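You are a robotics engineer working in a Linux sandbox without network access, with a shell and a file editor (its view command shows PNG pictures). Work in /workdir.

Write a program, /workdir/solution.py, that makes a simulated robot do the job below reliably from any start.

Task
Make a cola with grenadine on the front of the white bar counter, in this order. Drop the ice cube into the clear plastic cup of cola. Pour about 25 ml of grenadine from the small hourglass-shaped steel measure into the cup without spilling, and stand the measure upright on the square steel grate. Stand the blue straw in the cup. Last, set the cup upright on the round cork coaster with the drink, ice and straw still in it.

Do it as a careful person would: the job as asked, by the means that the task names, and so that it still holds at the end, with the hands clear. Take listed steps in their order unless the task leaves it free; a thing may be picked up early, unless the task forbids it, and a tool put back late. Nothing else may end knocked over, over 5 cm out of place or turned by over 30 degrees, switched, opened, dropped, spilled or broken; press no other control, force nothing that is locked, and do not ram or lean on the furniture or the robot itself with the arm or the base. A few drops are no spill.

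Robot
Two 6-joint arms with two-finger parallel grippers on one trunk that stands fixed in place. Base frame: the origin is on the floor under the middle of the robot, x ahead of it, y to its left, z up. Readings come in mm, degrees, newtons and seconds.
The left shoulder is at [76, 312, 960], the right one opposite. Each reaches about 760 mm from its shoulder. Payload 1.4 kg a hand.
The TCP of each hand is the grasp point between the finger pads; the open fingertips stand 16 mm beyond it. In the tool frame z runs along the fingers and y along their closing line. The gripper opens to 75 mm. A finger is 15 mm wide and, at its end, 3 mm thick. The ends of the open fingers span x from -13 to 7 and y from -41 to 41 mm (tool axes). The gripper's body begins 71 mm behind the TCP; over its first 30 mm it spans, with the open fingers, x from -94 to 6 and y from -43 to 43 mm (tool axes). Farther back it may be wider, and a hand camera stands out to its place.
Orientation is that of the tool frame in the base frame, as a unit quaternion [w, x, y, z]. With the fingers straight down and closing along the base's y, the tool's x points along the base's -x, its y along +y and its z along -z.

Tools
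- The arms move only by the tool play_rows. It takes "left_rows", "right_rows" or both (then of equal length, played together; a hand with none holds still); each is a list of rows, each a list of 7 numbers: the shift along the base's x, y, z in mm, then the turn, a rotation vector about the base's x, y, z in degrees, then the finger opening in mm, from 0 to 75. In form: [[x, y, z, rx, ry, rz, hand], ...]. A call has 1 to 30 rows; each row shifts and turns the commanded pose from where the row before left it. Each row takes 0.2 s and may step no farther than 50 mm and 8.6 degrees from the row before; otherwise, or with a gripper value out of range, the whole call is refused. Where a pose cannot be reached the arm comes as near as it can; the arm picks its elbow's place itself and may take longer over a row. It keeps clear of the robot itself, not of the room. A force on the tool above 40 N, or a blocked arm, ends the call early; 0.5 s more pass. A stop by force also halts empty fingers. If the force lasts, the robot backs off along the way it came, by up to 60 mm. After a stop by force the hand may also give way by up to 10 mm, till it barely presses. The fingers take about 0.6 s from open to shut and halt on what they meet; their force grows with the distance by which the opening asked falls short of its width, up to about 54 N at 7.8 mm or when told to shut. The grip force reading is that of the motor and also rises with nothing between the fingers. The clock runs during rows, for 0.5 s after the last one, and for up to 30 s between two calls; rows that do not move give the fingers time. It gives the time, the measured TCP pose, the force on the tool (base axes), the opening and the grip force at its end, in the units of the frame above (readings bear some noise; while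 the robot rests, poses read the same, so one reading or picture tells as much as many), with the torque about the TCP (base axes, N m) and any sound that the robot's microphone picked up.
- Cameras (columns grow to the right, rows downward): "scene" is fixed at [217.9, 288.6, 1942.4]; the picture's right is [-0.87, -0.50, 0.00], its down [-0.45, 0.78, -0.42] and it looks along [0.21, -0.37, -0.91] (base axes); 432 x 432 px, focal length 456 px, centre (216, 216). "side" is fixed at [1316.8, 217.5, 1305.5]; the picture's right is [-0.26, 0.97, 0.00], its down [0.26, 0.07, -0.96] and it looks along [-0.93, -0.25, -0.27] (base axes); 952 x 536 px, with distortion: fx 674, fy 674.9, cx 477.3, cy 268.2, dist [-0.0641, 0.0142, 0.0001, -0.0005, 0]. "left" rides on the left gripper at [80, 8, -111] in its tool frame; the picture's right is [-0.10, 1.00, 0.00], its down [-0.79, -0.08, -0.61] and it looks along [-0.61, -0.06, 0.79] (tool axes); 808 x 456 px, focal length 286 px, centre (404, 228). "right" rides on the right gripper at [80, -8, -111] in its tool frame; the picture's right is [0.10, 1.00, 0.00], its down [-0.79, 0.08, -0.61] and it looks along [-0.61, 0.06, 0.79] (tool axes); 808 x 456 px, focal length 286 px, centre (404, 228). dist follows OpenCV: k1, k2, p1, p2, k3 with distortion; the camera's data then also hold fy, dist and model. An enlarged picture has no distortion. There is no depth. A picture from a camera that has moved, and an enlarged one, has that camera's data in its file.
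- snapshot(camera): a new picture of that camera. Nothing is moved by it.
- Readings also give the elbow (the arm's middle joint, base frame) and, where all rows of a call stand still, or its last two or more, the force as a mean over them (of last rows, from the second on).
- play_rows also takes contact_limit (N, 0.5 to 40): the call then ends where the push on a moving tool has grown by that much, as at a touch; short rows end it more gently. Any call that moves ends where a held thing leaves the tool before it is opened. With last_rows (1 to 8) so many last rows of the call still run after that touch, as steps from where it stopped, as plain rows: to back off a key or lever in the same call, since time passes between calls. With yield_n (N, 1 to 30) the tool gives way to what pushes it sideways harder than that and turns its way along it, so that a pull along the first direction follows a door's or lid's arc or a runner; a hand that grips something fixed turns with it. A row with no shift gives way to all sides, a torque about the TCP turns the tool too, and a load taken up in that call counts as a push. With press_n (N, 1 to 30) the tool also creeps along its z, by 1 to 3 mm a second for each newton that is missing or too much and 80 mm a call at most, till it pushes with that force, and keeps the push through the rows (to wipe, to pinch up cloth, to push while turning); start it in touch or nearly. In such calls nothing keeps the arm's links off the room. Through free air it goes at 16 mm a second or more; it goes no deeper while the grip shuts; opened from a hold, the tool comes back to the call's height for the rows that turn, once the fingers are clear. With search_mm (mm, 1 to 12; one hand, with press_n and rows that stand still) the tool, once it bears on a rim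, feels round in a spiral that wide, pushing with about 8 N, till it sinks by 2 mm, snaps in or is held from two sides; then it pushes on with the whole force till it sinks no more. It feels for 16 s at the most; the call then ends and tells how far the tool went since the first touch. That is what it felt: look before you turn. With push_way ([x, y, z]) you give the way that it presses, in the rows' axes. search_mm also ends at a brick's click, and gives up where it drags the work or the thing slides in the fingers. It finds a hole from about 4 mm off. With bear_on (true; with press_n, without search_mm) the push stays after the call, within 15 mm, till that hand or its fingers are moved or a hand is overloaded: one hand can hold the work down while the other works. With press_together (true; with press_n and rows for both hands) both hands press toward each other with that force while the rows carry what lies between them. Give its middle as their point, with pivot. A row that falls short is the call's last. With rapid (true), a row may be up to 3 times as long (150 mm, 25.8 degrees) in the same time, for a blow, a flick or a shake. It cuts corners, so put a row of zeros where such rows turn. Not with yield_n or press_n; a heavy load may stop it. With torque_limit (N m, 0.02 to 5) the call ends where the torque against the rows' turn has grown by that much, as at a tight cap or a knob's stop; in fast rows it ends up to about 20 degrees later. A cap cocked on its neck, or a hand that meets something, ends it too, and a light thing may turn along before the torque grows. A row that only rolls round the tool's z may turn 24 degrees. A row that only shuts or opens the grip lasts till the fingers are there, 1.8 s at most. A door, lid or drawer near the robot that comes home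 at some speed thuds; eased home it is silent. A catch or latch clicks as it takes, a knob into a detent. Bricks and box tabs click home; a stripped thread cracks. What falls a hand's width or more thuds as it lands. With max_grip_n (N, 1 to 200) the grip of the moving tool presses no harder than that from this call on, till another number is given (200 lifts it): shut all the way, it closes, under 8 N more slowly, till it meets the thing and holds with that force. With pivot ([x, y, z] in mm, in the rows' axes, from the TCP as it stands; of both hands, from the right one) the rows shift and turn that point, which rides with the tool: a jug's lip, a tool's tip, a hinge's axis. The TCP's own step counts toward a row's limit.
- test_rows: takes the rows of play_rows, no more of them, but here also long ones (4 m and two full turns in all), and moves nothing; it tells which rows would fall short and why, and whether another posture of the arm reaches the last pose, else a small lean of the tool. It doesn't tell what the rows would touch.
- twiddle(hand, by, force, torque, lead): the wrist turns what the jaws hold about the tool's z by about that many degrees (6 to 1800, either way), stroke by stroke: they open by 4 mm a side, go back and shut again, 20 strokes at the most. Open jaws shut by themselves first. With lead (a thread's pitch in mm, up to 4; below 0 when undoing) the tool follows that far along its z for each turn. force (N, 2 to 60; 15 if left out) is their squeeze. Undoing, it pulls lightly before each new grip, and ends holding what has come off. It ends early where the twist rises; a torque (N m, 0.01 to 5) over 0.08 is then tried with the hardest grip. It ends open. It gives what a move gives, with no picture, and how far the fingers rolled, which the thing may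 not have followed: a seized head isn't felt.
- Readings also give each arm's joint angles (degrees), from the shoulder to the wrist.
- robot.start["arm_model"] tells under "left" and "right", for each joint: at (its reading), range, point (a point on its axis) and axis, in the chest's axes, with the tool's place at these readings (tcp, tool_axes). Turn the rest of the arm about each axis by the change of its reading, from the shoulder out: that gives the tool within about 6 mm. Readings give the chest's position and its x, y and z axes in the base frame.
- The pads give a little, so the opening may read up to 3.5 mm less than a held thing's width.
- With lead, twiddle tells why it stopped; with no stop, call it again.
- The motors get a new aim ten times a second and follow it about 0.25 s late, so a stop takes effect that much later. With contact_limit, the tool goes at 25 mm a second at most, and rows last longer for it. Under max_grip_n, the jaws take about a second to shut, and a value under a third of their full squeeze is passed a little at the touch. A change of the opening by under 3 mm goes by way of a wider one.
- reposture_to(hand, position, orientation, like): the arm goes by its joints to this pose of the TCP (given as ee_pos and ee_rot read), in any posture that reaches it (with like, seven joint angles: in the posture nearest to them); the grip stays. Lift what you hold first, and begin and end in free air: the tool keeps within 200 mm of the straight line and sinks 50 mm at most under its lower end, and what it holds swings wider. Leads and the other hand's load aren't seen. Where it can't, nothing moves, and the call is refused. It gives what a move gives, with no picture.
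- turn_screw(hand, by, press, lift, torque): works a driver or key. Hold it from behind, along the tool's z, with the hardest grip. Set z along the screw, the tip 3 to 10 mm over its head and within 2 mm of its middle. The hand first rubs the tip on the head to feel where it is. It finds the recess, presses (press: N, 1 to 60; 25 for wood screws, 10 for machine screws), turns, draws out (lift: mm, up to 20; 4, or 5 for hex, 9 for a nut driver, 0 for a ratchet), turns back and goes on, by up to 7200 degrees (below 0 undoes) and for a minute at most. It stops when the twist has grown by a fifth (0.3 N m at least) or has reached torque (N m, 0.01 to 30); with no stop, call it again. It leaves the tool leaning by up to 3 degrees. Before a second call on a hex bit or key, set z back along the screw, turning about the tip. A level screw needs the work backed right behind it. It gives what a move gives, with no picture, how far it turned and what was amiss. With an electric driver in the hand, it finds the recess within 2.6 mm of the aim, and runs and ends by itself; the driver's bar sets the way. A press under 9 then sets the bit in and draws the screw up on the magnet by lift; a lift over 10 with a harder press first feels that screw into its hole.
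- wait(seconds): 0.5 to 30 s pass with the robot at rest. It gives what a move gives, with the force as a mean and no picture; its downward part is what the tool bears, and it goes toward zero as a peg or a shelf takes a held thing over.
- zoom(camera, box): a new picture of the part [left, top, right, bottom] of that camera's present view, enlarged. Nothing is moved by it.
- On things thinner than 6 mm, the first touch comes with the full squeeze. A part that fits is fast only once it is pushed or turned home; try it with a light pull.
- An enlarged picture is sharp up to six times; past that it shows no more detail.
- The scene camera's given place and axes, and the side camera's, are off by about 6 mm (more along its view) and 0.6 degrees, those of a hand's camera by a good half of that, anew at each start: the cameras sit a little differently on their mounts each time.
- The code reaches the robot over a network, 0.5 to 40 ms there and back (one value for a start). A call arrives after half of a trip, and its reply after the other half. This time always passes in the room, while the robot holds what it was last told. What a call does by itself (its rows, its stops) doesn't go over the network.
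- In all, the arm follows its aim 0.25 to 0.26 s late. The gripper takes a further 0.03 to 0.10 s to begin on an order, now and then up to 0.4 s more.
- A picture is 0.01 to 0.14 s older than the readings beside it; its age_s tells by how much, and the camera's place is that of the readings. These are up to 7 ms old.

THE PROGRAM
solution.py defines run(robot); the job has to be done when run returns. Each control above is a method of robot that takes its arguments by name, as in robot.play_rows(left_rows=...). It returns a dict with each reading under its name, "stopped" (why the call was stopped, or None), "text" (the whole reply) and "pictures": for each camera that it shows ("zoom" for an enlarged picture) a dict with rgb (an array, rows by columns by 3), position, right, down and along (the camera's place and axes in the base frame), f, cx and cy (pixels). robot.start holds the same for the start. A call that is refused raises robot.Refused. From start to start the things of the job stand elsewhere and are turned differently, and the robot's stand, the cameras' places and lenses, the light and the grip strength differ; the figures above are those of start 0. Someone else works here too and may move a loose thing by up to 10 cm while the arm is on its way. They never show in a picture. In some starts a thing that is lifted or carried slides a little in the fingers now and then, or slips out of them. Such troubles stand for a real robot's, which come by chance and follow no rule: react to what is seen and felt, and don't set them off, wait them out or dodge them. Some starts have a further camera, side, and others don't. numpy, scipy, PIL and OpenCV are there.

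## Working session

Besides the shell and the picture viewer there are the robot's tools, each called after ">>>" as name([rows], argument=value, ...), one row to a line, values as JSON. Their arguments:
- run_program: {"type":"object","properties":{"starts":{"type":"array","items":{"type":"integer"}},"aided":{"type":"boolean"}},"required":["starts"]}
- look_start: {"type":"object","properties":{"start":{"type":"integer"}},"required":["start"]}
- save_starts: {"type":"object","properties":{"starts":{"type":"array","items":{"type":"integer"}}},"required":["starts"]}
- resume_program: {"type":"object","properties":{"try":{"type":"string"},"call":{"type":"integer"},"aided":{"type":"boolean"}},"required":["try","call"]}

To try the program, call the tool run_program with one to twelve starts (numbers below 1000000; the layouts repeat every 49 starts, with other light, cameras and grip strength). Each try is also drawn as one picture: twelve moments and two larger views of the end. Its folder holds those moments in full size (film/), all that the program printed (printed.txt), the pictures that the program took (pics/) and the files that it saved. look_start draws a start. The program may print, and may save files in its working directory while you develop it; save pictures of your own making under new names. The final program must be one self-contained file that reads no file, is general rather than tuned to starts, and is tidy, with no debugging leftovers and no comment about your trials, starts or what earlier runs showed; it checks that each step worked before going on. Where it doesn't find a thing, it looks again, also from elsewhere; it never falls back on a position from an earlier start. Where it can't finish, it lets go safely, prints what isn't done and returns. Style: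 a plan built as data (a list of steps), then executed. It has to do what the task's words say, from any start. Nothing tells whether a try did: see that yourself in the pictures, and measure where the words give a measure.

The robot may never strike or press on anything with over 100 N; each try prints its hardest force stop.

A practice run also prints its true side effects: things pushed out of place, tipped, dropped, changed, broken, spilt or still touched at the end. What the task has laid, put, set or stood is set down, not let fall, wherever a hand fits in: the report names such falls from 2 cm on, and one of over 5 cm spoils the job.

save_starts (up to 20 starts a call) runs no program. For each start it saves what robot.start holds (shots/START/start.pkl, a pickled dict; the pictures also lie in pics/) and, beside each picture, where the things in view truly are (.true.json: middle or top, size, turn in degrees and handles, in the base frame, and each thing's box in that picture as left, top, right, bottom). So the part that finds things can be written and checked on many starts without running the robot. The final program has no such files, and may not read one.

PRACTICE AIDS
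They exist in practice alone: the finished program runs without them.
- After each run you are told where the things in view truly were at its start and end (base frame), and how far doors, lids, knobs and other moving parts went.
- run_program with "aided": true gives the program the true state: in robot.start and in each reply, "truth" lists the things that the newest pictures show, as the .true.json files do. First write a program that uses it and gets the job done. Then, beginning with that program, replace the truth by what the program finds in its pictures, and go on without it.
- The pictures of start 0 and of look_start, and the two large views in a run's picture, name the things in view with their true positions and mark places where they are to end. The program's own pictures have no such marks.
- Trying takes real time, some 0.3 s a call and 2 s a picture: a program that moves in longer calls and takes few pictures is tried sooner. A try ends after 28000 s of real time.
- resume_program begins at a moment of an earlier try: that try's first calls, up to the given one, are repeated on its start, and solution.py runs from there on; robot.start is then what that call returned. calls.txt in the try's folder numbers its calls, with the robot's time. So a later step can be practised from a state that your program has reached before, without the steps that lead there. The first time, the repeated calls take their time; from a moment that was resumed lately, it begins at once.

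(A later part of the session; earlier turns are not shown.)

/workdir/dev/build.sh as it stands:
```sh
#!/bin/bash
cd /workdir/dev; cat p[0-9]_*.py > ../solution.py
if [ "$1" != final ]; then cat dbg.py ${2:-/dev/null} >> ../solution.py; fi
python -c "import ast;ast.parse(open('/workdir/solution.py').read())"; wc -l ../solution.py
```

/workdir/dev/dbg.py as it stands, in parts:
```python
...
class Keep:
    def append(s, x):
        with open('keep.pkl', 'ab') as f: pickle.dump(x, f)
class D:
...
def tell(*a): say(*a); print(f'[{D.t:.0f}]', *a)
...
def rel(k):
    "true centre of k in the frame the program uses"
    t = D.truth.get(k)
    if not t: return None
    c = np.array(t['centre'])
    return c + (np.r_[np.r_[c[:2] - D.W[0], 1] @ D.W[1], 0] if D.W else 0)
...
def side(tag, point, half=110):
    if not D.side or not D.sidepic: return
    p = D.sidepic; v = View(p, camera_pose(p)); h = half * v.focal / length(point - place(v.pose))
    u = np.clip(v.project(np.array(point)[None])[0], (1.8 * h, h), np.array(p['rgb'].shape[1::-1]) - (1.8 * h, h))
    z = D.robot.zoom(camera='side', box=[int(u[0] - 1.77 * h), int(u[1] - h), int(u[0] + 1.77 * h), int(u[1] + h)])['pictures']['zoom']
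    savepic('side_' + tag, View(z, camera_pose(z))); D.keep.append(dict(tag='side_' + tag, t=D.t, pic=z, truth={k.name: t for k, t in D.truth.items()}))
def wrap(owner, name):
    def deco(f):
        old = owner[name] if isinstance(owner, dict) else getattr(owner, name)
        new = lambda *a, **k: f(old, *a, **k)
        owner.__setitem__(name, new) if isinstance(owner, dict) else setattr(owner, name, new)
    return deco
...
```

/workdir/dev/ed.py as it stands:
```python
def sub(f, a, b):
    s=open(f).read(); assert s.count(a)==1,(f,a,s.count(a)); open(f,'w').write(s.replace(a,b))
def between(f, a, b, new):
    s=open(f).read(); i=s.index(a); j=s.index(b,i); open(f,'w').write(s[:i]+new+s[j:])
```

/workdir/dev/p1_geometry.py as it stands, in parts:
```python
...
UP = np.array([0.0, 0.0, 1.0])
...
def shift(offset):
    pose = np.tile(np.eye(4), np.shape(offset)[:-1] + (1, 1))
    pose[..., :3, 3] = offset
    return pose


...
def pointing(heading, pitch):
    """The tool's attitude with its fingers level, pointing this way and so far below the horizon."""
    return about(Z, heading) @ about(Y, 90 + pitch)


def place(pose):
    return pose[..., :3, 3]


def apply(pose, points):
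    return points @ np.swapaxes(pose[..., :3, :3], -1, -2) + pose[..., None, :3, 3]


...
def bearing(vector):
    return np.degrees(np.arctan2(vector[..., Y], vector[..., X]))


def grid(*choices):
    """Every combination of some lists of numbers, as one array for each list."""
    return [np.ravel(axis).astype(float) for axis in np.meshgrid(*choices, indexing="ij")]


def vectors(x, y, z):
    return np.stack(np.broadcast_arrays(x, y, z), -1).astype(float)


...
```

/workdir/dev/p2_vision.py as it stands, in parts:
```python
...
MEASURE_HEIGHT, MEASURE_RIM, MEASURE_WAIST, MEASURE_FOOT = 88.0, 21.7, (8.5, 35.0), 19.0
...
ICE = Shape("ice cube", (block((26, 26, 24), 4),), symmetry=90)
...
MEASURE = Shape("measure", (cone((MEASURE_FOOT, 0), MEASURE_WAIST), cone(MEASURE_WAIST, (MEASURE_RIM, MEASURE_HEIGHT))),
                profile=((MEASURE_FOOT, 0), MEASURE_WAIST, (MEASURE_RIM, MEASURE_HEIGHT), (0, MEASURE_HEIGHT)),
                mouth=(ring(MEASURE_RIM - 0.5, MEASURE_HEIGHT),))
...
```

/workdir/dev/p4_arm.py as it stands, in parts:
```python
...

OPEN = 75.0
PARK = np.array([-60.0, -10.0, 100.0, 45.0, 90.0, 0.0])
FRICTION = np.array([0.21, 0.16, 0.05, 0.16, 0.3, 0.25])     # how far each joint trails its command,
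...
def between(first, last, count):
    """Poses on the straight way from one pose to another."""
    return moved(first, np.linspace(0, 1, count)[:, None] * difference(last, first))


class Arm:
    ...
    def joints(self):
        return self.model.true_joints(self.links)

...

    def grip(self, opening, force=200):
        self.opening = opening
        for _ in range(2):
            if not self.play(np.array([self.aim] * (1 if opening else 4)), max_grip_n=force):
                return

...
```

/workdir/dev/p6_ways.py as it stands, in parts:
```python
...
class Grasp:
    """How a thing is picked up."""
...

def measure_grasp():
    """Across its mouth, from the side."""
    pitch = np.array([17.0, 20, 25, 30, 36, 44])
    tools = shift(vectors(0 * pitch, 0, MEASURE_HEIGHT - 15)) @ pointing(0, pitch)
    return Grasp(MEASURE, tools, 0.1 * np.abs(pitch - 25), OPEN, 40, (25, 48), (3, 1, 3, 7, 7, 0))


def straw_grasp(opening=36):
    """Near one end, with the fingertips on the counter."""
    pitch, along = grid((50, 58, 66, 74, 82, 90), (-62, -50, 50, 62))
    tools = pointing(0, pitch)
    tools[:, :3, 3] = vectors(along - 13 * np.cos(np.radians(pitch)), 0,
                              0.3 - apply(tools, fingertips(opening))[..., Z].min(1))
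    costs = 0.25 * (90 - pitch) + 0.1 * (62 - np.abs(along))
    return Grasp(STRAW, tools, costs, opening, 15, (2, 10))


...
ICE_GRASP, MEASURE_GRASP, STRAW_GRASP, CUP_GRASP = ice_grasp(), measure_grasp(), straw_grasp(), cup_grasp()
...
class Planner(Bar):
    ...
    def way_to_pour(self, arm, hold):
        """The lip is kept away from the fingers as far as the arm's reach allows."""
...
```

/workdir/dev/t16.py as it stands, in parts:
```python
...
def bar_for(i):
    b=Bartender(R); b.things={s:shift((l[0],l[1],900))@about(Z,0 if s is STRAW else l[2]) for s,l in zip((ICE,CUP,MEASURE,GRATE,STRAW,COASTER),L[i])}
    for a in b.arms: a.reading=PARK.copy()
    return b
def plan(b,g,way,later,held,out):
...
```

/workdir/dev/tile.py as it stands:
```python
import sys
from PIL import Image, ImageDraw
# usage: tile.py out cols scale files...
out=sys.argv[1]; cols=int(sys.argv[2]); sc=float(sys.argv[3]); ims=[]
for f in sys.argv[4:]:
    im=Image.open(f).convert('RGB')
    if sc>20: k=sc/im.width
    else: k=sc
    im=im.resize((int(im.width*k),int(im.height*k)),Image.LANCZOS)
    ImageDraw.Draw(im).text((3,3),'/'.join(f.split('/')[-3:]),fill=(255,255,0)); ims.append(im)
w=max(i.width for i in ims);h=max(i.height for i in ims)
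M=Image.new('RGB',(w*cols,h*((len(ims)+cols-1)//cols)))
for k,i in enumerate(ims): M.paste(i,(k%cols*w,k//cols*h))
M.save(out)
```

View /workdir/a.png

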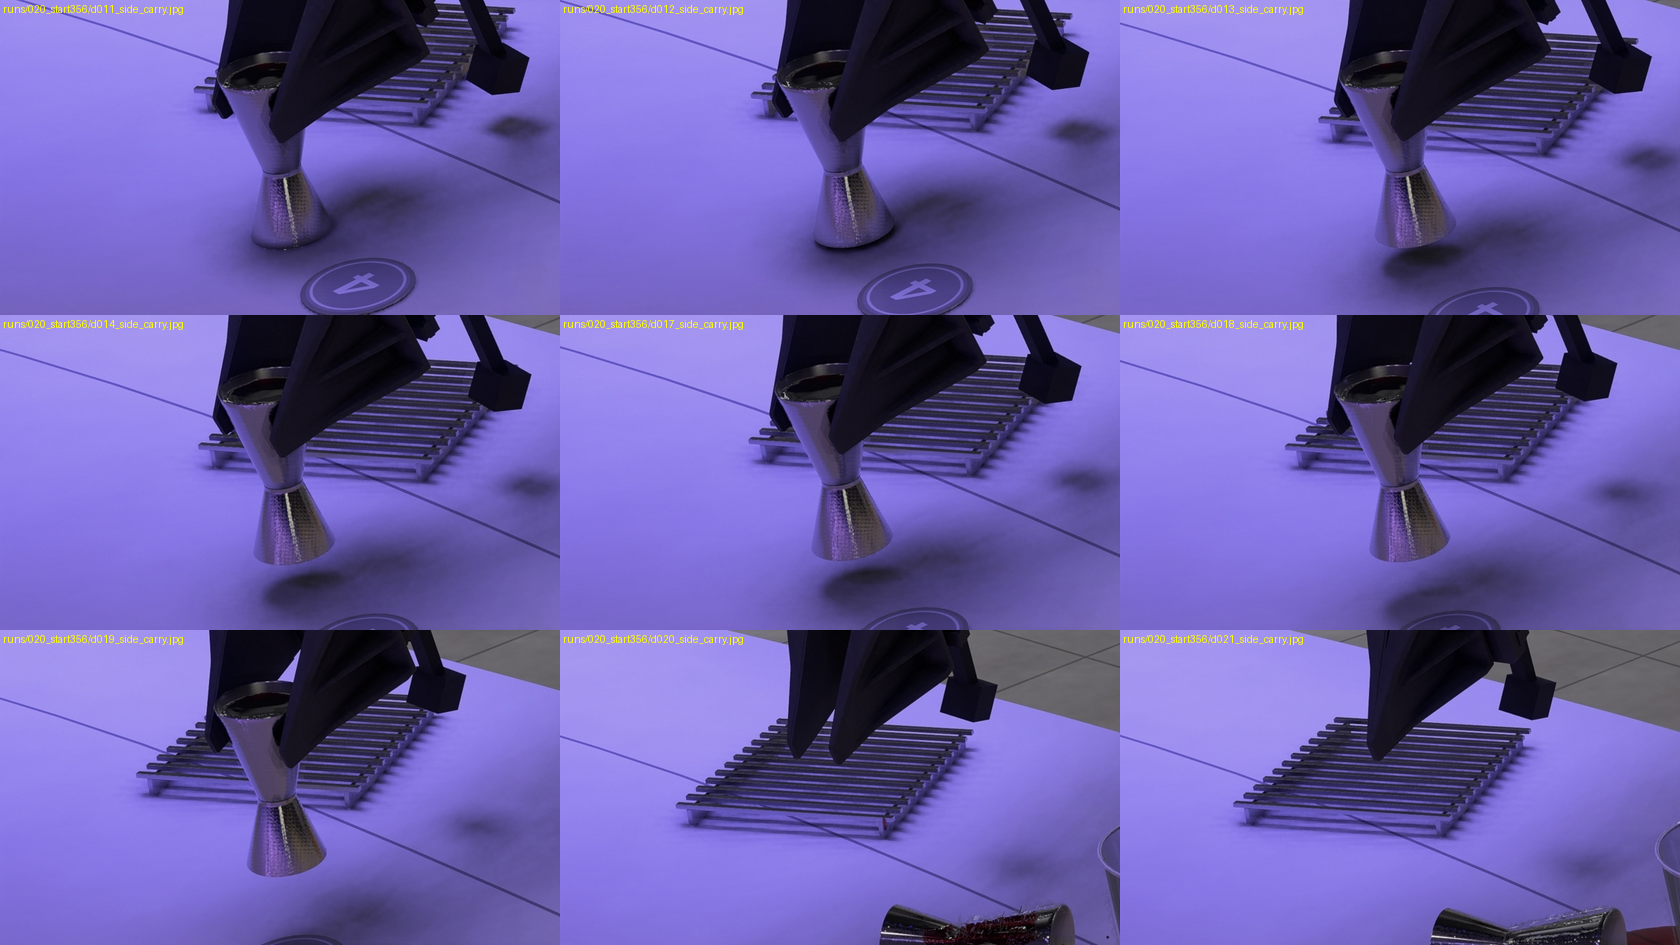

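```bash
cd /workdir/dev; cat > x5.py <<'E'
D.side = True
D.resume = ('/workdir/runs/019_start356/state_4.pkl', 4)
_v = open('/workdir/dev/variant.txt').read().split('\n'); open('/workdir/dev/variant.txt', 'w').write('\n'.join(_v[1:]))
_force, _down, _fwd, _pitch = map(float, _v[0].split())
object.__setattr__(MEASURE_GRASP, 'force', _force); object.__setattr__(MEASURE_GRASP, 'widths', (10, 48))
object.__setattr__(MEASURE_GRASP, 'tools', shift(np.array([[_fwd, 0, MEASURE_HEIGHT - _down]])) @ pointing(0, np.array([_pitch])))
object.__setattr__(MEASURE_GRASP, 'costs', np.zeros(1))
class Enough(BaseException): pass
@wrap(Arm, 'play')
def _(old, s, aims, **k):
    if s.held is not MEASURE or k: return old(s, aims, **k)
    for i in range(0, len(aims), 3):
        t = old(s, aims[i:i + 3]); side('carry', place(s.tool) - 30 * UP, 80)
        m = D.truth[MEASURE]; tell('w', s.width, 'tcp', place(s.tool), 'in tool', apply(np.linalg.inv(s.tool), rel(MEASURE)[None])[0], 'tilt', m['tilt'], 'pic', D.n)
        if t or m['tilt'] > 60: raise Enough
@wrap(Bartender, 'bring')
def _(old, s, *a): old(s, *a); raise Enough
_run2 = run
def run(robot):
    print(_v[0])
    try: _run2(robot)
    except Enough: pass
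E
printf '12 15 0 20\n200 24 6 25\n20 34 -4 25\n' > variant.txt; ./build.sh dev x5.py
```

```text
1838 ../solution.py
```

>>> resume_program(try="019_start356", call=74, aided=true)

```text
start 356: the program ran to its end; ended at 146 s after 29 calls; force stops 0; side effects: jigger tipped; spilled 29 ml or g; something was spilt; picture: runs/021_start356/film.png
truly, at the start (base frame, mm): ice cube middle [659.0, 107.0, 913.0], turned -80.0 degrees; clear plastic cup middle [557.0, -67.0, 941.0], turned -21.0 degrees; spirit measure middle [652.0, -285.0, 944.0], turned -153.0 degrees; drip tray grate middle [508.0, -414.0, 907.0], turned 28.0 degrees; paper straw middle [430.0, 170.0, 904.0], turned -90.0 degrees; cup lane top [557.0, -67.0, 904.0], turned -21.0 degrees; coaster middle [416.0, -171.0, 903.0], turned -135.0 degrees
truly, at the end (base frame, mm): ice cube middle [556.0, -68.0, 916.0], turned -126.0 degrees; clear plastic cup middle [557.0, -67.0, 941.0], turned -21.0 degrees; spirit measure middle [703.0, -187.0, 921.0], turned -61.0 degrees; drip tray grate middle [508.0, -414.0, 907.0], turned 28.0 degrees; paper straw middle [430.0, 170.0, 904.0], turned -90.0 degrees; cup lane top [557.0, -67.0, 904.0], turned -21.0 degrees; coaster middle [416.0, -171.0, 903.0], turned -135.0 degrees
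12 15 0 20
[138] w 42.0 tcp [ 657.9 -280.7  973.7] in tool [27.8  0.5  7.8] tilt 1 pic 11
[139] w 42.0 tcp [ 657.5 -280.7  988.9] in tool [28.1  0.6  7.4] tilt 2 pic 12
[140] w 42.0 tcp [ 657.9 -280.7  994.1] in tool [28.1  0.5  7.8] tilt 1 pic 13
[142] w 42.0 tcp [ 656.  -263.   996.8] in tool [27.7  1.2  8.2] tilt 2 pic 16
[144] w 42.0 tcp [ 653.7 -229.1 1014.8] in tool [26.8 -0.5  7.9] tilt 2 pic 17
[146]   STOPPED stopped in row 3 (right hand): the held thing left the tool; the commanded pose is now the measured one
[146] w 12.8 tcp [ 649.4 -197.8 1042.8] in tool [94.  -8.2 98.4] tilt 90 pic 18
```

```bash
cat /workdir/dev/variant.txt
```

```text
200 24 6 25
20 34 -4 25
```

>>> resume_program(try="019_start356", call=74, aided=true)

```text
start 356: the program ran to its end; ended at 152 s after 46 calls; force stops 0; side effects: jigger is still touched; picture: runs/022_start356/film.png
truly, at the start (base frame, mm): ice cube middle [659.0, 107.0, 913.0], turned -80.0 degrees; clear plastic cup middle [557.0, -67.0, 941.0], turned -21.0 degrees; spirit measure middle [652.0, -285.0, 944.0], turned -153.0 degrees; drip tray grate middle [508.0, -414.0, 907.0], turned 28.0 degrees; paper straw middle [430.0, 170.0, 904.0], turned -90.0 degrees; cup lane top [557.0, -67.0, 904.0], turned -21.0 degrees; coaster middle [416.0, -171.0, 903.0], turned -135.0 degrees
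truly, at the end (base frame, mm): ice cube middle [556.0, -68.0, 916.0], turned -126.0 degrees; clear plastic cup middle [557.0, -67.0, 941.0], turned -21.0 degrees; spirit measure middle [547.0, -54.0, 1035.0], turned -172.0 degrees; drip tray grate middle [508.0, -414.0, 907.0], turned 28.0 degrees; paper straw middle [430.0, 170.0, 904.0], turned -90.0 degrees; cup lane top [557.0, -67.0, 904.0], turned -21.0 degrees; coaster middle [416.0, -171.0, 903.0], turned -135.0 degrees
200 24 6 25
[136] w 40.0 tcp [ 662.8 -279.1  963.5] in tool [20.   0.1  1.3] tilt 2 pic 11
[138] w 40.0 tcp [ 662.7 -278.1  980.6] in tool [20.9 -0.9  1.8] tilt 1 pic 12
[138] w 40.0 tcp [ 662.5 -278.1  984.2] in tool [20.5 -0.9  1.8] tilt 1 pic 13
[141] w 40.0 tcp [ 659.5 -256.7  991.4] in tool [20.6 -0.4  2.1] tilt 2 pic 16
[142] w 40.0 tcp [ 649.6 -216.5 1012.6] in tool [19.9 -0.9  1.8] tilt 2 pic 17
[143] w 40.0 tcp [ 633.7 -178.7 1033.4] in tool [19.7 -1.   1.7] tilt 2 pic 18
[144] w 40.0 tcp [ 610.4 -143.6 1054.9] in tool [20.1 -0.3  2.2] tilt 2 pic 19
[145] w 40.0 tcp [ 584.1 -113.3 1075.2] in tool [20.4  1.   2.1] tilt 1 pic 20
[146] w 40.0 tcp [ 550.3  -86.9 1100.4] in tool [20.7  0.2  2.1] tilt 1 pic 21
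[148] w 40.0 tcp [ 544.1  -68.3 1090.2] in tool [21.   1.1  0.9] tilt 1 pic 22
[149] w 40.0 tcp [ 560.4  -54.7 1060.8] in tool [20.2  0.9  1.5] tilt 1 pic 23
[149] w 40.0 tcp [ 561.4  -53.9 1058.7] in tool [20.2  1.1  1.4] tilt 1 pic 24
[152] w 40.0 tcp [ 560.8  -53.1 1053.5] in tool [21.7  1.8  0.7] tilt 3 pic 28
[152] w 40.0 tcp [ 561.   -52.9 1053.5] in tool [20.9  1.4  0.4] tilt 3 pic 29
```

>>> resume_program(try="019_start356", call=74, aided=true)

```text
start 356: the program ran to its end; ended at 168 s after 66 calls; force stops 0; side effects: jigger is still touched; picture: runs/023_start356/film.png
truly, at the start (base frame, mm): ice cube middle [659.0, 107.0, 913.0], turned -80.0 degrees; clear plastic cup middle [557.0, -67.0, 941.0], turned -21.0 degrees; spirit measure middle [652.0, -285.0, 944.0], turned -153.0 degrees; drip tray grate middle [508.0, -414.0, 907.0], turned 28.0 degrees; paper straw middle [430.0, 170.0, 904.0], turned -90.0 degrees; cup lane top [557.0, -67.0, 904.0], turned -21.0 degrees; coaster middle [416.0, -171.0, 903.0], turned -135.0 degrees
truly, at the end (base frame, mm): ice cube middle [556.0, -68.0, 916.0], turned -126.0 degrees; clear plastic cup middle [557.0, -67.0, 941.0], turned -21.0 degrees; spirit measure middle [548.0, -55.0, 1036.0], turned -164.0 degrees; drip tray grate middle [508.0, -414.0, 907.0], turned 28.0 degrees; paper straw middle [430.0, 170.0, 904.0], turned -90.0 degrees; cup lane top [557.0, -67.0, 904.0], turned -21.0 degrees; coaster middle [416.0, -171.0, 903.0], turned -135.0 degrees
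20 34 -4 25
[138] w 39.4 tcp [ 653.2 -279.5  954.4] in tool [ 7.5 -0.6  5.9] tilt 2 pic 11
[140] w 39.4 tcp [ 652.6 -279.5  970.7] in tool [ 8.  -0.6  5.7] tilt 1 pic 12
[140] w 39.4 tcp [ 652.1 -279.5  974. ] in tool [ 7.2 -0.6  5.9] tilt 2 pic 13
[143] w 39.4 tcp [ 651.3 -261.7  980.4] in tool [ 7.5 -2.4  5.8] tilt 2 pic 16
[144] w 39.4 tcp [ 648.9 -228.8  996.7] in tool [ 7.7 -1.6  6.2] tilt 2 pic 17
[145] w 39.4 tcp [ 642.1 -197.5 1015.5] in tool [ 7.5 -1.   6.1] tilt 2 pic 18
[146] w 39.4 tcp [ 630.4 -165.4 1033.4] in tool [ 7.6 -1.2  5.8] tilt 2 pic 19
[147] w 39.4 tcp [ 615.8 -137.4 1051. ] in tool [ 6.8 -1.   6.5] tilt 2 pic 20
[149] w 39.4 tcp [ 594.4 -110.8 1072.2] in tool [ 7.  -0.6  6.5] tilt 2 pic 21
[150] w 39.4 tcp [ 570.5  -87.8 1091.3] in tool [ 7.2 -0.9  6.4] tilt 2 pic 22
[152] w 38.8 tcp [ 561.5  -78.1 1070.2] in tool [ 8.2 -1.5  6.3] tilt 2 pic 23
[153] w 38.8 tcp [ 561.7  -78.  1046. ] in tool [ 8.1 -1.3  6.1] tilt 2 pic 24
[155] w 38.8 tcp [ 566.3  -73.3 1045.5] in tool [ 7.1 -2.2  6.9] tilt 2 pic 28
[156] w 38.8 tcp [ 576.   -65.6 1048.6] in tool [ 7.2 -2.5  6.9] tilt 2 pic 29
[158] w 38.8 tcp [ 581.5  -60.  1048.2] in tool [ 7.8 -2.3  6.9] tilt 3 pic 30
[159] w 38.8 tcp [ 584.9  -55.9 1051.2] in tool [ 7.  -1.8  6.3] tilt 3 pic 31
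[160] w 38.8 tcp [ 586.2  -54.3 1056.5] in tool [ 8.1 -0.9  7. ] tilt 2 pic 32
[161] w 38.8 tcp [ 585.3  -53.7 1059.2] in tool [ 7.1 -1.3  6.1] tilt 2 pic 33
[162] w 38.8 tcp [ 584.4  -54.2 1063.2] in tool [ 8.  -0.7  6.6] tilt 2 pic 34
[164] w 38.9 tcp [ 578.6  -53.3 1063. ] in tool [ 7.9 -2.2  6.2] tilt 3 pic 35
[165] w 38.9 tcp [ 568.4  -54.9 1067.5] in tool [ 9.5 -1.5  6.4] tilt 3 pic 36
[166] w 38.9 tcp [ 555.   -56.2 1069.4] in tool [ 9.5 -2.2  6.1] tilt 3 pic 37
[167] w 38.9 tcp [ 543.9  -55.3 1066.5] in tool [ 8.8 -1.   5.7] tilt 3 pic 38
[168] w 38.9 tcp [ 552.7  -47.1 1046.7] in tool [ 8.6 -2.   6.4] tilt 3 pic 39
```

```bash
rm -f /workdir/a.png; cd /workdir/dev; ls ../runs/022_start356/*.jpg | tail -22 | tr '\n' ' '; python tile.py /workdir/a.png 3 600 ../runs/022_start356/d014_fit.jpg ../runs/022_start356/d017_side_carry.jpg ../runs/022_start356/d024_side_carry.jpg ../runs/023_start356/d014_fit.jpg ../runs/023_start356/d017_side_carry.jpg ../runs/023_start356/d024_side_carry.jpg; grep -h "held hand\|grip 0" ../runs/02[23]_start356/log.txt
```

```text
../runs/022_start356/d008_fit.jpg ../runs/022_start356/d009_fit.jpg ../runs/022_start356/d010_side_pre.jpg ../runs/022_start356/d011_side_carry.jpg ../runs/022_start356/d012_side_carry.jpg ../runs/022_start356/d013_side_carry.jpg ../runs/022_start356/d014_fit.jpg ../runs/022_start356/d015_side_held.jpg ../runs/022_start356/d016_side_carry.jpg ../runs/022_start356/d017_side_carry.jpg ../runs/022_start356/d018_side_carry.jpg ../runs/022_start356/d019_side_carry.jpg ../runs/022_start356/d020_side_carry.jpg ../runs/022_start356/d021_side_carry.jpg ../runs/022_start356/d022_side_carry.jpg ../runs/022_start356/d023_side_carry.jpg ../runs/022_start356/d024_side_carry.jpg ../runs/022_start356/d025_fit.jpg ../runs/022_start356/d026_fit.jpg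 ../runs/022_start356/d027_fit.jpg ../runs/022_start356/d028_side_carry.jpg ../runs/022_start356/d029_side_carry.jpg [135] grip 0 right 40.0 tcp [ 664.1 -279.3  962.5] shifted [ 1.  -0.7  0.4] q [ 3. 33. 90. -8. 94.  1.]
[138] held hand 0.54 [ 2.  -1.4 -0.7 -1.  -1.4  0. ] measure est-true [ 1.3  0.3 -0.3] tilt 1/1 pic [14]
[149] held hand 0.57 [ 2.8 -3.  -0.8 -2.2 -2.6 -0. ] measure est-true [ 1.1 -2.5 -0.3] tilt 2/1 pic [25]
[137] grip 0 right 39.4 tcp [ 654.8 -280.   953. ] shifted [ 0.4 -0.3 -0.3] q [  3.  32.  94. -10.  94.   1.]
[140] held hand 0.54 [ 3.5 -1.3 -0.7 -0.4 -1.9  0. ] measure est-true [ 2.2 -0.2 -1. ] tilt 1/2 pic [14]
[153] held hand 0.53 [ 4.2  1.5 -0.9  1.8 -3.5  0.1] measure est-true [-0.4  0.4 -0.3] tilt 2/2 pic [25]
```

View /workdir/a.png

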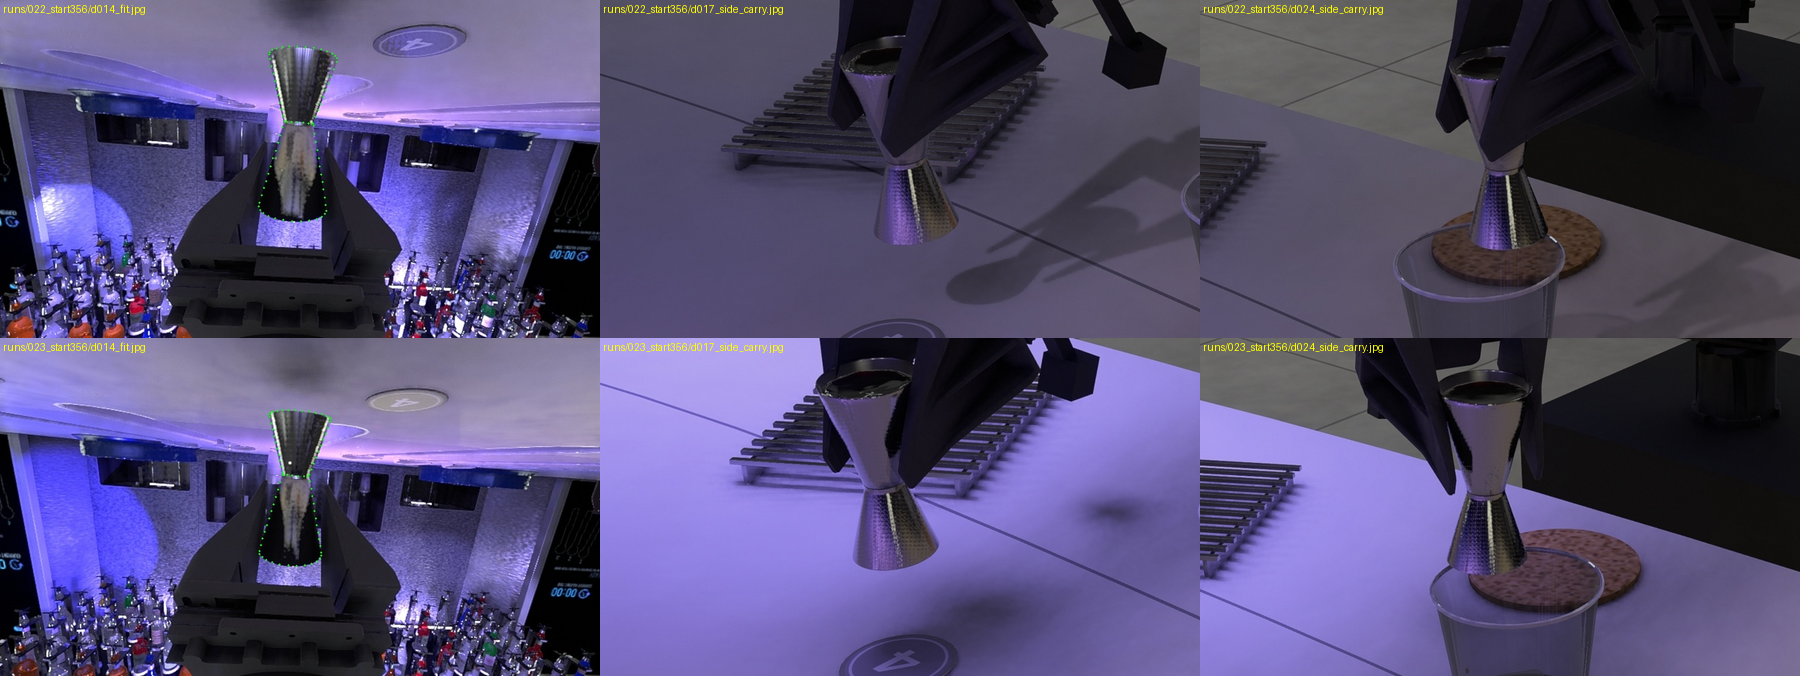

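```bash
cd /workdir/dev; printf '40 24 6 25\n200 15 0 20\n' > variant.txt; cat t16.py
```

```text
from lib import *
# offline planning on all layouts
L=np.load('layouts.npy'); st=pickle.load(open('../shots/0/start.pkl','rb'))
class R: start=st
def bar_for(i):
    b=Bartender(R); b.things={s:shift((l[0],l[1],900))@about(Z,0 if s is STRAW else l[2]) for s,l in zip((ICE,CUP,MEASURE,GRATE,STRAW,COASTER),L[i])}
    for a in b.arms: a.reading=PARK.copy()
    return b
def plan(b,g,way,later,held,out):
    for _ in range(3):
        if held is None:
            held=b.choose(g,way,later) or b.choose(g,lambda a,h:b.way_to_counter(a,h,g))
            if not held: out.append('FAILpick'); return
            out.append(f"{g.shape.name[:2]}:{held[0].side[0]}{np.degrees(np.arcsin(-held[1][2,2])):.0f}/{b.way_to_pick(held[0],g,held[1]).cost:.0f}+{g.costs[np.argmin(np.abs(g.tools-held[1]).sum((1,2)))]:.0f}")
        arm,tool=held; hold=np.linalg.inv(tool); w=way(arm,hold)
        if w: out.append('>%.0f'%w.cost); return held
        b.things.pop(g.shape); w=b.way_to_counter(arm,hold,g)
        if not w: out.append('FAILrelay'); return
        b.things[g.shape]=arm.chain.tool(w.joints[-1])@hold; out.append(f'RELAY{place(b.things[g.shape])[:2].astype(int)}'); held=None
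    out.append('FAIL')
if __name__=='__main__':
  for i in eval(sys.argv[1]):
    b=bar_for(i); out=[]; t0=time.time(); only=sys.argv[2] if len(sys.argv)>2 else 'imsc'
    if 'i' in only: plan(b,ICE_GRASP,b.way_to_drop_ice,None,None,out)
    b.things.pop(ICE,0)
    if 'm' in only:
        h=plan(b,MEASURE_GRASP,b.way_to_pour,b.way_to_grate,None,out)
        if h: plan(b,MEASURE_GRASP,b.way_to_grate,None,h,out)
    b.things[MEASURE]=shift((0,0,14))@b.things[GRATE]
    if 's' in only: plan(b,STRAW_GRASP,b.way_to_insert,None,None,out)
    b.things.pop(STRAW,0)
    if 'c' in only: plan(b,CUP_GRASP,b.way_to_coaster,None,None,out)
    print(i,*out,'%.0fs'%(time.time()-t0),flush=True)
```

>>> resume_program(try="019_start356", call=74, aided=true)

```text
start 356: the program ran to its end; ended at 152 s after 44 calls; force stops 0; side effects: jigger is still touched; picture: runs/024_start356/film.png
truly, at the start (base frame, mm): ice cube middle [659.0, 107.0, 913.0], turned -80.0 degrees; clear plastic cup middle [557.0, -67.0, 941.0], turned -21.0 degrees; spirit measure middle [652.0, -285.0, 944.0], turned -153.0 degrees; drip tray grate middle [508.0, -414.0, 907.0], turned 28.0 degrees; paper straw middle [430.0, 170.0, 904.0], turned -90.0 degrees; cup lane top [557.0, -67.0, 904.0], turned -21.0 degrees; coaster middle [416.0, -171.0, 903.0], turned -135.0 degrees
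truly, at the end (base frame, mm): ice cube middle [556.0, -68.0, 916.0], turned -126.0 degrees; clear plastic cup middle [557.0, -67.0, 941.0], turned -21.0 degrees; spirit measure middle [548.0, -56.0, 1035.0], turned -168.0 degrees; drip tray grate middle [508.0, -414.0, 907.0], turned 28.0 degrees; paper straw middle [430.0, 170.0, 904.0], turned -90.0 degrees; cup lane top [557.0, -67.0, 904.0], turned -21.0 degrees; coaster middle [416.0, -171.0, 903.0], turned -135.0 degrees
40 24 6 25
[137] w 40.1 tcp [ 663.3 -278.2  964.7] in tool [21.2 -0.8  1.3] tilt 2 pic 11
[138] w 40.1 tcp [ 663.8 -278.2  981.4] in tool [22.1 -0.9  1.1] tilt 2 pic 12
[139] w 40.1 tcp [ 663.5 -278.2  985.5] in tool [22.1 -0.9  1.4] tilt 2 pic 13
[141] w 40.1 tcp [ 661.2 -256.6  990.1] in tool [20.6 -0.5  1.3] tilt 2 pic 16
[142] w 40.1 tcp [ 655.4 -213.5 1012.3] in tool [20.9 -0.7  1.2] tilt 1 pic 17
[144] w 39.3 tcp [ 642.9 -173.3 1032.8] in tool [21.5 -1.   0.8] tilt 1 pic 18
[145] w 39.3 tcp [ 624.5 -135.2 1054.3] in tool [21.4 -0.3  0.1] tilt 1 pic 19
[146] w 39.3 tcp [ 602.6  -99.4 1078. ] in tool [22.5  0.6  1.2] tilt 0 pic 20
[147] w 39.3 tcp [ 572.7  -68.8 1098.6] in tool [22.3  0.8  0.8] tilt 0 pic 21
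[148] w 39.2 tcp [ 560.8  -54.2 1084.9] in tool [22.6  1.   0.6] tilt 1 pic 22
[149] w 39.2 tcp [ 560.8  -54.1 1058.6] in tool [21.4  1.   0.2] tilt 1 pic 23
[151] w 39.2 tcp [ 562.   -53.8 1054.7] in tool [22.5  0.1  0.9] tilt 1 pic 27
[152] w 39.2 tcp [ 562.4  -53.3 1055.1] in tool [22.2 -0.2  0.6] tilt 2 pic 28
```

>>> resume_program(try="019_start356", call=74, aided=true)

```text
start 356: the program ran to its end; ended at 153 s after 46 calls; force stops 0; side effects: jigger is still touched; picture: runs/025_start356/film.png
truly, at the start (base frame, mm): ice cube middle [659.0, 107.0, 913.0], turned -80.0 degrees; clear plastic cup middle [557.0, -67.0, 941.0], turned -21.0 degrees; spirit measure middle [652.0, -285.0, 944.0], turned -153.0 degrees; drip tray grate middle [508.0, -414.0, 907.0], turned 28.0 degrees; paper straw middle [430.0, 170.0, 904.0], turned -90.0 degrees; cup lane top [557.0, -67.0, 904.0], turned -21.0 degrees; coaster middle [416.0, -171.0, 903.0], turned -135.0 degrees
truly, at the end (base frame, mm): ice cube middle [556.0, -68.0, 916.0], turned -126.0 degrees; clear plastic cup middle [557.0, -67.0, 941.0], turned -21.0 degrees; spirit measure middle [556.0, -80.0, 1038.0], turned -92.0 degrees; drip tray grate middle [508.0, -414.0, 907.0], turned 28.0 degrees; paper straw middle [430.0, 170.0, 904.0], turned -90.0 degrees; cup lane top [557.0, -67.0, 904.0], turned -21.0 degrees; coaster middle [416.0, -171.0, 903.0], turned -135.0 degrees
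200 15 0 20
[136] w 41.5 tcp [ 657.7 -278.7  973.8] in tool [27.4 -0.4  8.8] tilt 2 pic 11
[137] w 41.5 tcp [ 657.2 -278.8  990.9] in tool [28.7 -0.4  8.7] tilt 2 pic 12
[138] w 41.5 tcp [ 657.2 -278.5  996.4] in tool [29.1 -0.7  8.8] tilt 2 pic 13
[140] w 41.5 tcp [ 655.9 -261.1  999.1] in tool [26.8 -1.9  8.5] tilt 2 pic 16
[141] w 41.5 tcp [ 653.9 -227.  1016.9] in tool [27.6 -1.8  8.5] tilt 2 pic 17
[143] w 41.5 tcp [ 646.6 -194.8 1034.1] in tool [27.8 -1.7  8.7] tilt 2 pic 18
[144] w 41.5 tcp [ 635.3 -163.3 1053.1] in tool [27.  -2.2  8. ] tilt 1 pic 19
[145] w 41.5 tcp [ 621.1 -134.7 1068.9] in tool [26.7 -1.6  8.1] tilt 1 pic 20
[146] w 41.5 tcp [ 599.9 -108.3 1089.3] in tool [27.9 -1.2  9. ] tilt 1 pic 21
[147] w 41.5 tcp [ 575.7  -84.2 1107.2] in tool [27.8 -1.3  8.9] tilt 0 pic 22
[148] w 41.5 tcp [ 564.5  -74.5 1088.2] in tool [27.7 -1.3  9.3] tilt 1 pic 23
[150] w 41.5 tcp [ 564.6  -74.4 1065.6] in tool [27.2 -1.2  8.9] tilt 1 pic 24
[152] w 41.5 tcp [ 561.5  -75.2 1066.5] in tool [26.7 -1.1  9.8] tilt 1 pic 28
[153] w 41.5 tcp [ 561.1  -74.4 1066.5] in tool [26.6 -1.4 10.1] tilt 1 pic 29
```

```bash
cd /workdir/dev; mkdir -p v5; cp p*.py dbg.py x1.py v5/; cat > t44.py <<'E'
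from t16 import *
for i in eval(sys.argv[1]):
    b=bar_for(i); out=[]; t0=time.time(); b.things.pop(ICE,0); g=MEASURE_GRASP
    h=plan(b,g,b.way_to_pour,b.way_to_grate,None,out)
    if h:
        arm,tool=h; hold=np.linalg.inv(tool); w=b.way_to_pour(arm,hold); T=arm.chain.tool(w.joints[-1])
        down=(np.linalg.inv(T@hold)[:3,:3]@-UP); aside=(bearing(down)+180)%360-180
        out.append('aside %.0f rim-in-tool %s'%(aside, apply(hold,np.array([[0,0,88.]]))[0].round()))
        plan(b,g,b.way_to_grate,None,h,out)
    print(i,*out,'%.0fs'%(time.time()-t0),flush=True)
E
./build.sh final; python t44.py "range(49)" > /tmp/old.txt
python - <<'E'
from ed import *
between('p6_ways.py','def measure_grasp():','def straw_grasp','''def measure_grasp():
    """Across its mouth, from the side, and as deep in the fingers as the arm's reach allows."""
    pitch, depth = grid((17, 20, 23, 26, 30, 36, 44), (1, 0.5, 0))
    tools = shift(MEASURE_HEIGHT * UP) @ pointing(0, pitch) @ shift(vectors(14 + 5 * depth, 0, 6 + 10 * depth))
    costs = 0.1 * np.abs(pitch - 25) + 8 * (1 - depth)
    return Grasp(MEASURE, tools, costs, OPEN, FULL_SQUEEZE, (25, 48), (3, 1, 3, 7, 7, 0))


''')
sub('p4_arm.py','OPEN = 75.0\n','OPEN, FULL_SQUEEZE = 75.0, 200\n')
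sub('p4_arm.py','force=200','force=FULL_SQUEEZE')
E
./build.sh final; python t44.py "range(49)" > /tmp/new.txt; paste /tmp/old.txt /tmp/new.txt | expand -t 80
```

```text
1661 ../solution.py
1662 ../solution.py
0 me:r25/1+0 >6 aside -28 rim-in-tool [-14.   0.  -6.] >1 0s                    0 me:r23/1+0 >6 aside -28 rim-in-tool [-19.   0. -16.] >1 0s
1 me:l20/2+0 >21 aside -58 rim-in-tool [-14.   0.  -5.] >6 0s                   1 me:l20/2+8 >21 aside -58 rim-in-tool [-14.   0.  -6.] >6 0s
2 me:r25/1+0 >9 aside -38 rim-in-tool [-14.   0.  -6.] >1 0s                    2 me:r23/1+0 >9 aside -38 rim-in-tool [-19.   0. -16.] >1 1s
3 me:l17/4+1 >9 aside -38 rim-in-tool [-14.   0.  -4.] >1 0s                    3 me:l23/1+0 >14 aside 48 rim-in-tool [-19.   0. -16.] >3 1s
4 me:r20/1+0 >14 aside 48 rim-in-tool [-14.   0.  -5.] >1 0s                    4 me:r20/1+4 >14 aside 48 rim-in-tool [-16.   0. -11.] >1 1s
5 me:r20/1+0 >6 aside -28 rim-in-tool [-14.   0.  -5.] >1 0s                    5 me:r23/1+0 >6 aside -28 rim-in-tool [-19.   0. -16.] >1 0s
6 me:r17/5+1 >9 aside -38 rim-in-tool [-14.   0.  -4.] >1 1s                    6 me:r26/1+0 >14 aside -48 rim-in-tool [-19.   0. -16.] >1 2s
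7 me:r20/1+0 >14 aside -48 rim-in-tool [-14.   0.  -5.] >1 0s                   7 me:r20/1+4 >14 aside -48 rim-in-tool [-16.   0. -11.] >1 1s
8 me:r25/1+0 >9 aside -38 rim-in-tool [-14.   0.  -6.] >1 0s                    8 me:r26/1+0 >9 aside -38 rim-in-tool [-19.   0. -16.] >1 1s
9 me:r20/1+0 >21 aside -58 rim-in-tool [-14.   0.  -5.] >1 0s                   9 me:r23/1+0 >21 aside -58 rim-in-tool [-19.   0. -16.] >1 1s
10 me:r25/1+0 >6 aside -28 rim-in-tool [-14.   0.  -6.] >1 0s                   10 me:r26/1+0 >6 aside -28 rim-in-tool [-19.   0. -16.] >1 0s
11 me:r20/1+0 >21 aside -58 rim-in-tool [-14.   0.  -5.] >1 0s                  11 me:r23/1+0 >24 aside -58 rim-in-tool [-19.   0. -16.] >1 1s
12 me:r25/1+0 >9 aside -38 rim-in-tool [-14.   0.  -6.] >1 1s                   12 me:r26/1+0 >9 aside -38 rim-in-tool [-19.   0. -16.] >1 1s
13 me:r20/1+0 >9 aside 38 rim-in-tool [-14.   0.  -5.] >1 0s                    13 me:r23/1+0 >9 aside -38 rim-in-tool [-19.   0. -16.] >1 1s
14 me:r17/4+1 >21 aside -58 rim-in-tool [-14.   0.  -4.] >1 1s                  14 me:r23/1+0 >32 aside -68 rim-in-tool [-19.   0. -16.] >1 1s
15 me:r36/1+1 >10 aside -38 rim-in-tool [-12.   0.  -9.] >1 1s                  15 me:r44/2+2 >15 aside -48 rim-in-tool [-19.   0. -16.] >1 1s
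16 me:r25/1+0 RELAY[535  18] me:l20/1+0 >9 aside -38 rim-in-tool [-14.   0.  -5.] RELAY[535  18] me:r25/1+0 >1 1s                                               16 me:r26/1+0 RELAY[535  18] me:l23/1+0 >12 aside -38 rim-in-tool [-19.   0. -16.] RELAY[535  18] me:r26/1+0 >1 2s
17 me:r20/1+0 >21 aside -58 rim-in-tool [-14.   0.  -5.] >1 0s                  17 me:r20/1+4 >21 aside -58 rim-in-tool [-16.   0. -11.] >1 1s
18 me:l20/1+0 >5 aside 28 rim-in-tool [-14.   0.  -5.] >6 1s                    18 me:l20/1+4 >5 aside -15 rim-in-tool [-16.   0. -11.] >9 1s
19 me:r25/1+0 >9 aside -38 rim-in-tool [-14.   0.  -6.] >1 0s                   19 me:r26/1+0 >9 aside -38 rim-in-tool [-19.   0. -16.] >1 1s
20 me:r20/1+0 >14 aside -48 rim-in-tool [-14.   0.  -5.] >1 0s                  20 me:r23/1+0 >14 aside 48 rim-in-tool [-19.   0. -16.] >1 1s
21 me:r20/1+0 >9 aside -38 rim-in-tool [-14.   0.  -5.] >1 1s                   21 me:r23/1+0 >9 aside -38 rim-in-tool [-19.   0. -16.] >1 1s
22 me:r20/1+0 >14 aside -48 rim-in-tool [-14.   0.  -5.] >1 0s                  22 me:r23/1+0 >18 aside -48 rim-in-tool [-19.   0. -16.] >1 1s
23 me:r20/1+0 >14 aside -48 rim-in-tool [-14.   0.  -5.] >1 1s                  23 me:r23/1+0 >14 aside 48 rim-in-tool [-19.   0. -16.] >1 2s
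24 me:l20/1+0 >14 aside 48 rim-in-tool [-14.   0.  -5.] RELAY[558  63] me:r25/1+0 >1 0s                                                                         24 me:l20/1+4 >14 aside 48 rim-in-tool [-16.   0. -11.] RELAY[558  63] me:r26/1+0 >1 1s
25 me:r25/1+0 >6 aside -28 rim-in-tool [-14.   0.  -6.] >1 0s                   25 me:r23/1+0 >6 aside -28 rim-in-tool [-19.   0. -16.] >1 0s
26 me:r20/1+0 >14 aside 48 rim-in-tool [-14.   0.  -5.] >1 0s                   26 me:r23/1+0 >14 aside -48 rim-in-tool [-19.   0. -16.] >1 1s
27 me:r25/1+0 >9 aside -38 rim-in-tool [-14.   0.  -6.] >1 1s                   27 me:r23/1+0 >9 aside -38 rim-in-tool [-19.   0. -16.] >1 1s
28 me:r25/1+0 >6 aside -28 rim-in-tool [-14.   0.  -6.] >1 0s                   28 me:r23/1+0 >6 aside -28 rim-in-tool [-19.   0. -16.] >1 0s
29 me:r25/1+0 >6 aside -28 rim-in-tool [-14.   0.  -6.] >1 1s                   29 me:r23/1+0 >6 aside -28 rim-in-tool [-19.   0. -16.] >1 1s
30 me:r25/1+0 >9 aside 38 rim-in-tool [-14.   0.  -6.] >1 0s                    30 me:r23/1+0 >9 aside -38 rim-in-tool [-19.   0. -16.] >1 0s
31 me:r25/1+0 RELAY[427 118] me:l17/4+1 >14 aside -48 rim-in-tool [-14.   0.  -4.] >7 1s                                                                        31 me:r26/1+0 RELAY[427 118] me:l17/4+9 >15 aside -48 rim-in-tool [-14.   0.  -6.] >8 1s
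32 me:r20/2+0 >14 aside -48 rim-in-tool [-14.   0.  -5.] >1 0s                  32 me:r23/2+0 >14 aside 48 rim-in-tool [-19.   0. -16.] >1 1s
33 me:l20/1+0 >6 aside -28 rim-in-tool [-14.   0.  -5.] RELAY[543 106] me:r20/1+0 >25 1s                                                                        33 me:l23/1+0 >6 aside -28 rim-in-tool [-19.   0. -16.] RELAY[543 106] me:r20/1+4 >27 3s
34 me:l20/1+0 >6 aside -28 rim-in-tool [-14.   0.  -5.] >3 0s                   34 me:l23/1+0 >6 aside -28 rim-in-tool [-19.   0. -16.] >6 1s
35 me:r25/1+0 >6 aside 28 rim-in-tool [-14.   0.  -6.] >1 0s                    35 me:r23/1+0 >6 aside 28 rim-in-tool [-19.   0. -16.] >1 0s
36 me:r17/4+1 >9 aside 38 rim-in-tool [-14.   0.  -4.] >1 0s                    36 me:r23/1+0 >14 aside -48 rim-in-tool [-19.   0. -16.] >1 1s
37 me:r25/1+0 >6 aside -28 rim-in-tool [-14.   0.  -6.] >1 0s                   37 me:r23/1+0 >6 aside -28 rim-in-tool [-19.   0. -16.] >1 0s
38 me:r25/1+0 >9 aside -38 rim-in-tool [-14.   0.  -6.] >1 0s                   38 me:r26/1+0 >9 aside -38 rim-in-tool [-19.   0. -16.] >1 1s
39 me:r25/1+0 >14 aside -48 rim-in-tool [-14.   0.  -6.] >1 0s                  39 me:r26/1+0 >14 aside -48 rim-in-tool [-19.   0. -16.] >1 1s
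40 me:r20/1+0 >14 aside 48 rim-in-tool [-14.   0.  -5.] >1 0s                   40 me:r23/1+0 >14 aside -48 rim-in-tool [-19.   0. -16.] >1 1s
41 me:l20/1+0 >6 aside -28 rim-in-tool [-14.   0.  -5.] >36 0s                  41 me:l23/1+0 >6 aside -28 rim-in-tool [-19.   0. -16.] RELAY[591 -86] me:r26/1+0 >1 1s
42 me:r25/1+0 >6 aside -28 rim-in-tool [-14.   0.  -6.] >1 1s                   42 me:r26/1+0 >6 aside 28 rim-in-tool [-19.   0. -16.] >1 1s
43 me:r17/4+1 >14 aside -48 rim-in-tool [-14.   0.  -4.] >1 0s                  43 me:r23/1+0 >21 aside -58 rim-in-tool [-19.   0. -16.] >1 1s
44 me:r17/4+1 >9 aside -38 rim-in-tool [-14.   0.  -4.] >1 0s                   44 me:r26/1+0 >14 aside -48 rim-in-tool [-19.   0. -16.] >1 1s
45 me:r20/1+0 >9 aside -38 rim-in-tool [-14.   0.  -5.] >1 0s                   45 me:r23/1+0 >9 aside -38 rim-in-tool [-19.   0. -16.] >1 1s
46 me:r20/1+0 >21 aside -58 rim-in-tool [-14.   0.  -5.] >1 0s                  46 me:r23/1+0 >23 aside 58 rim-in-tool [-19.   0. -16.] >1 1s
47 me:r25/1+0 >6 aside 28 rim-in-tool [-14.   0.  -6.] >1 0s                    47 me:r23/1+0 >6 aside -28 rim-in-tool [-19.   0. -16.] >1 0s
48 me:r20/1+0 >14 aside 48 rim-in-tool [-14.   0.  -5.] >1 0s                   48 me:r23/1+0 >18 aside 48 rim-in-tool [-19.   0. -16.] >1 1s
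```

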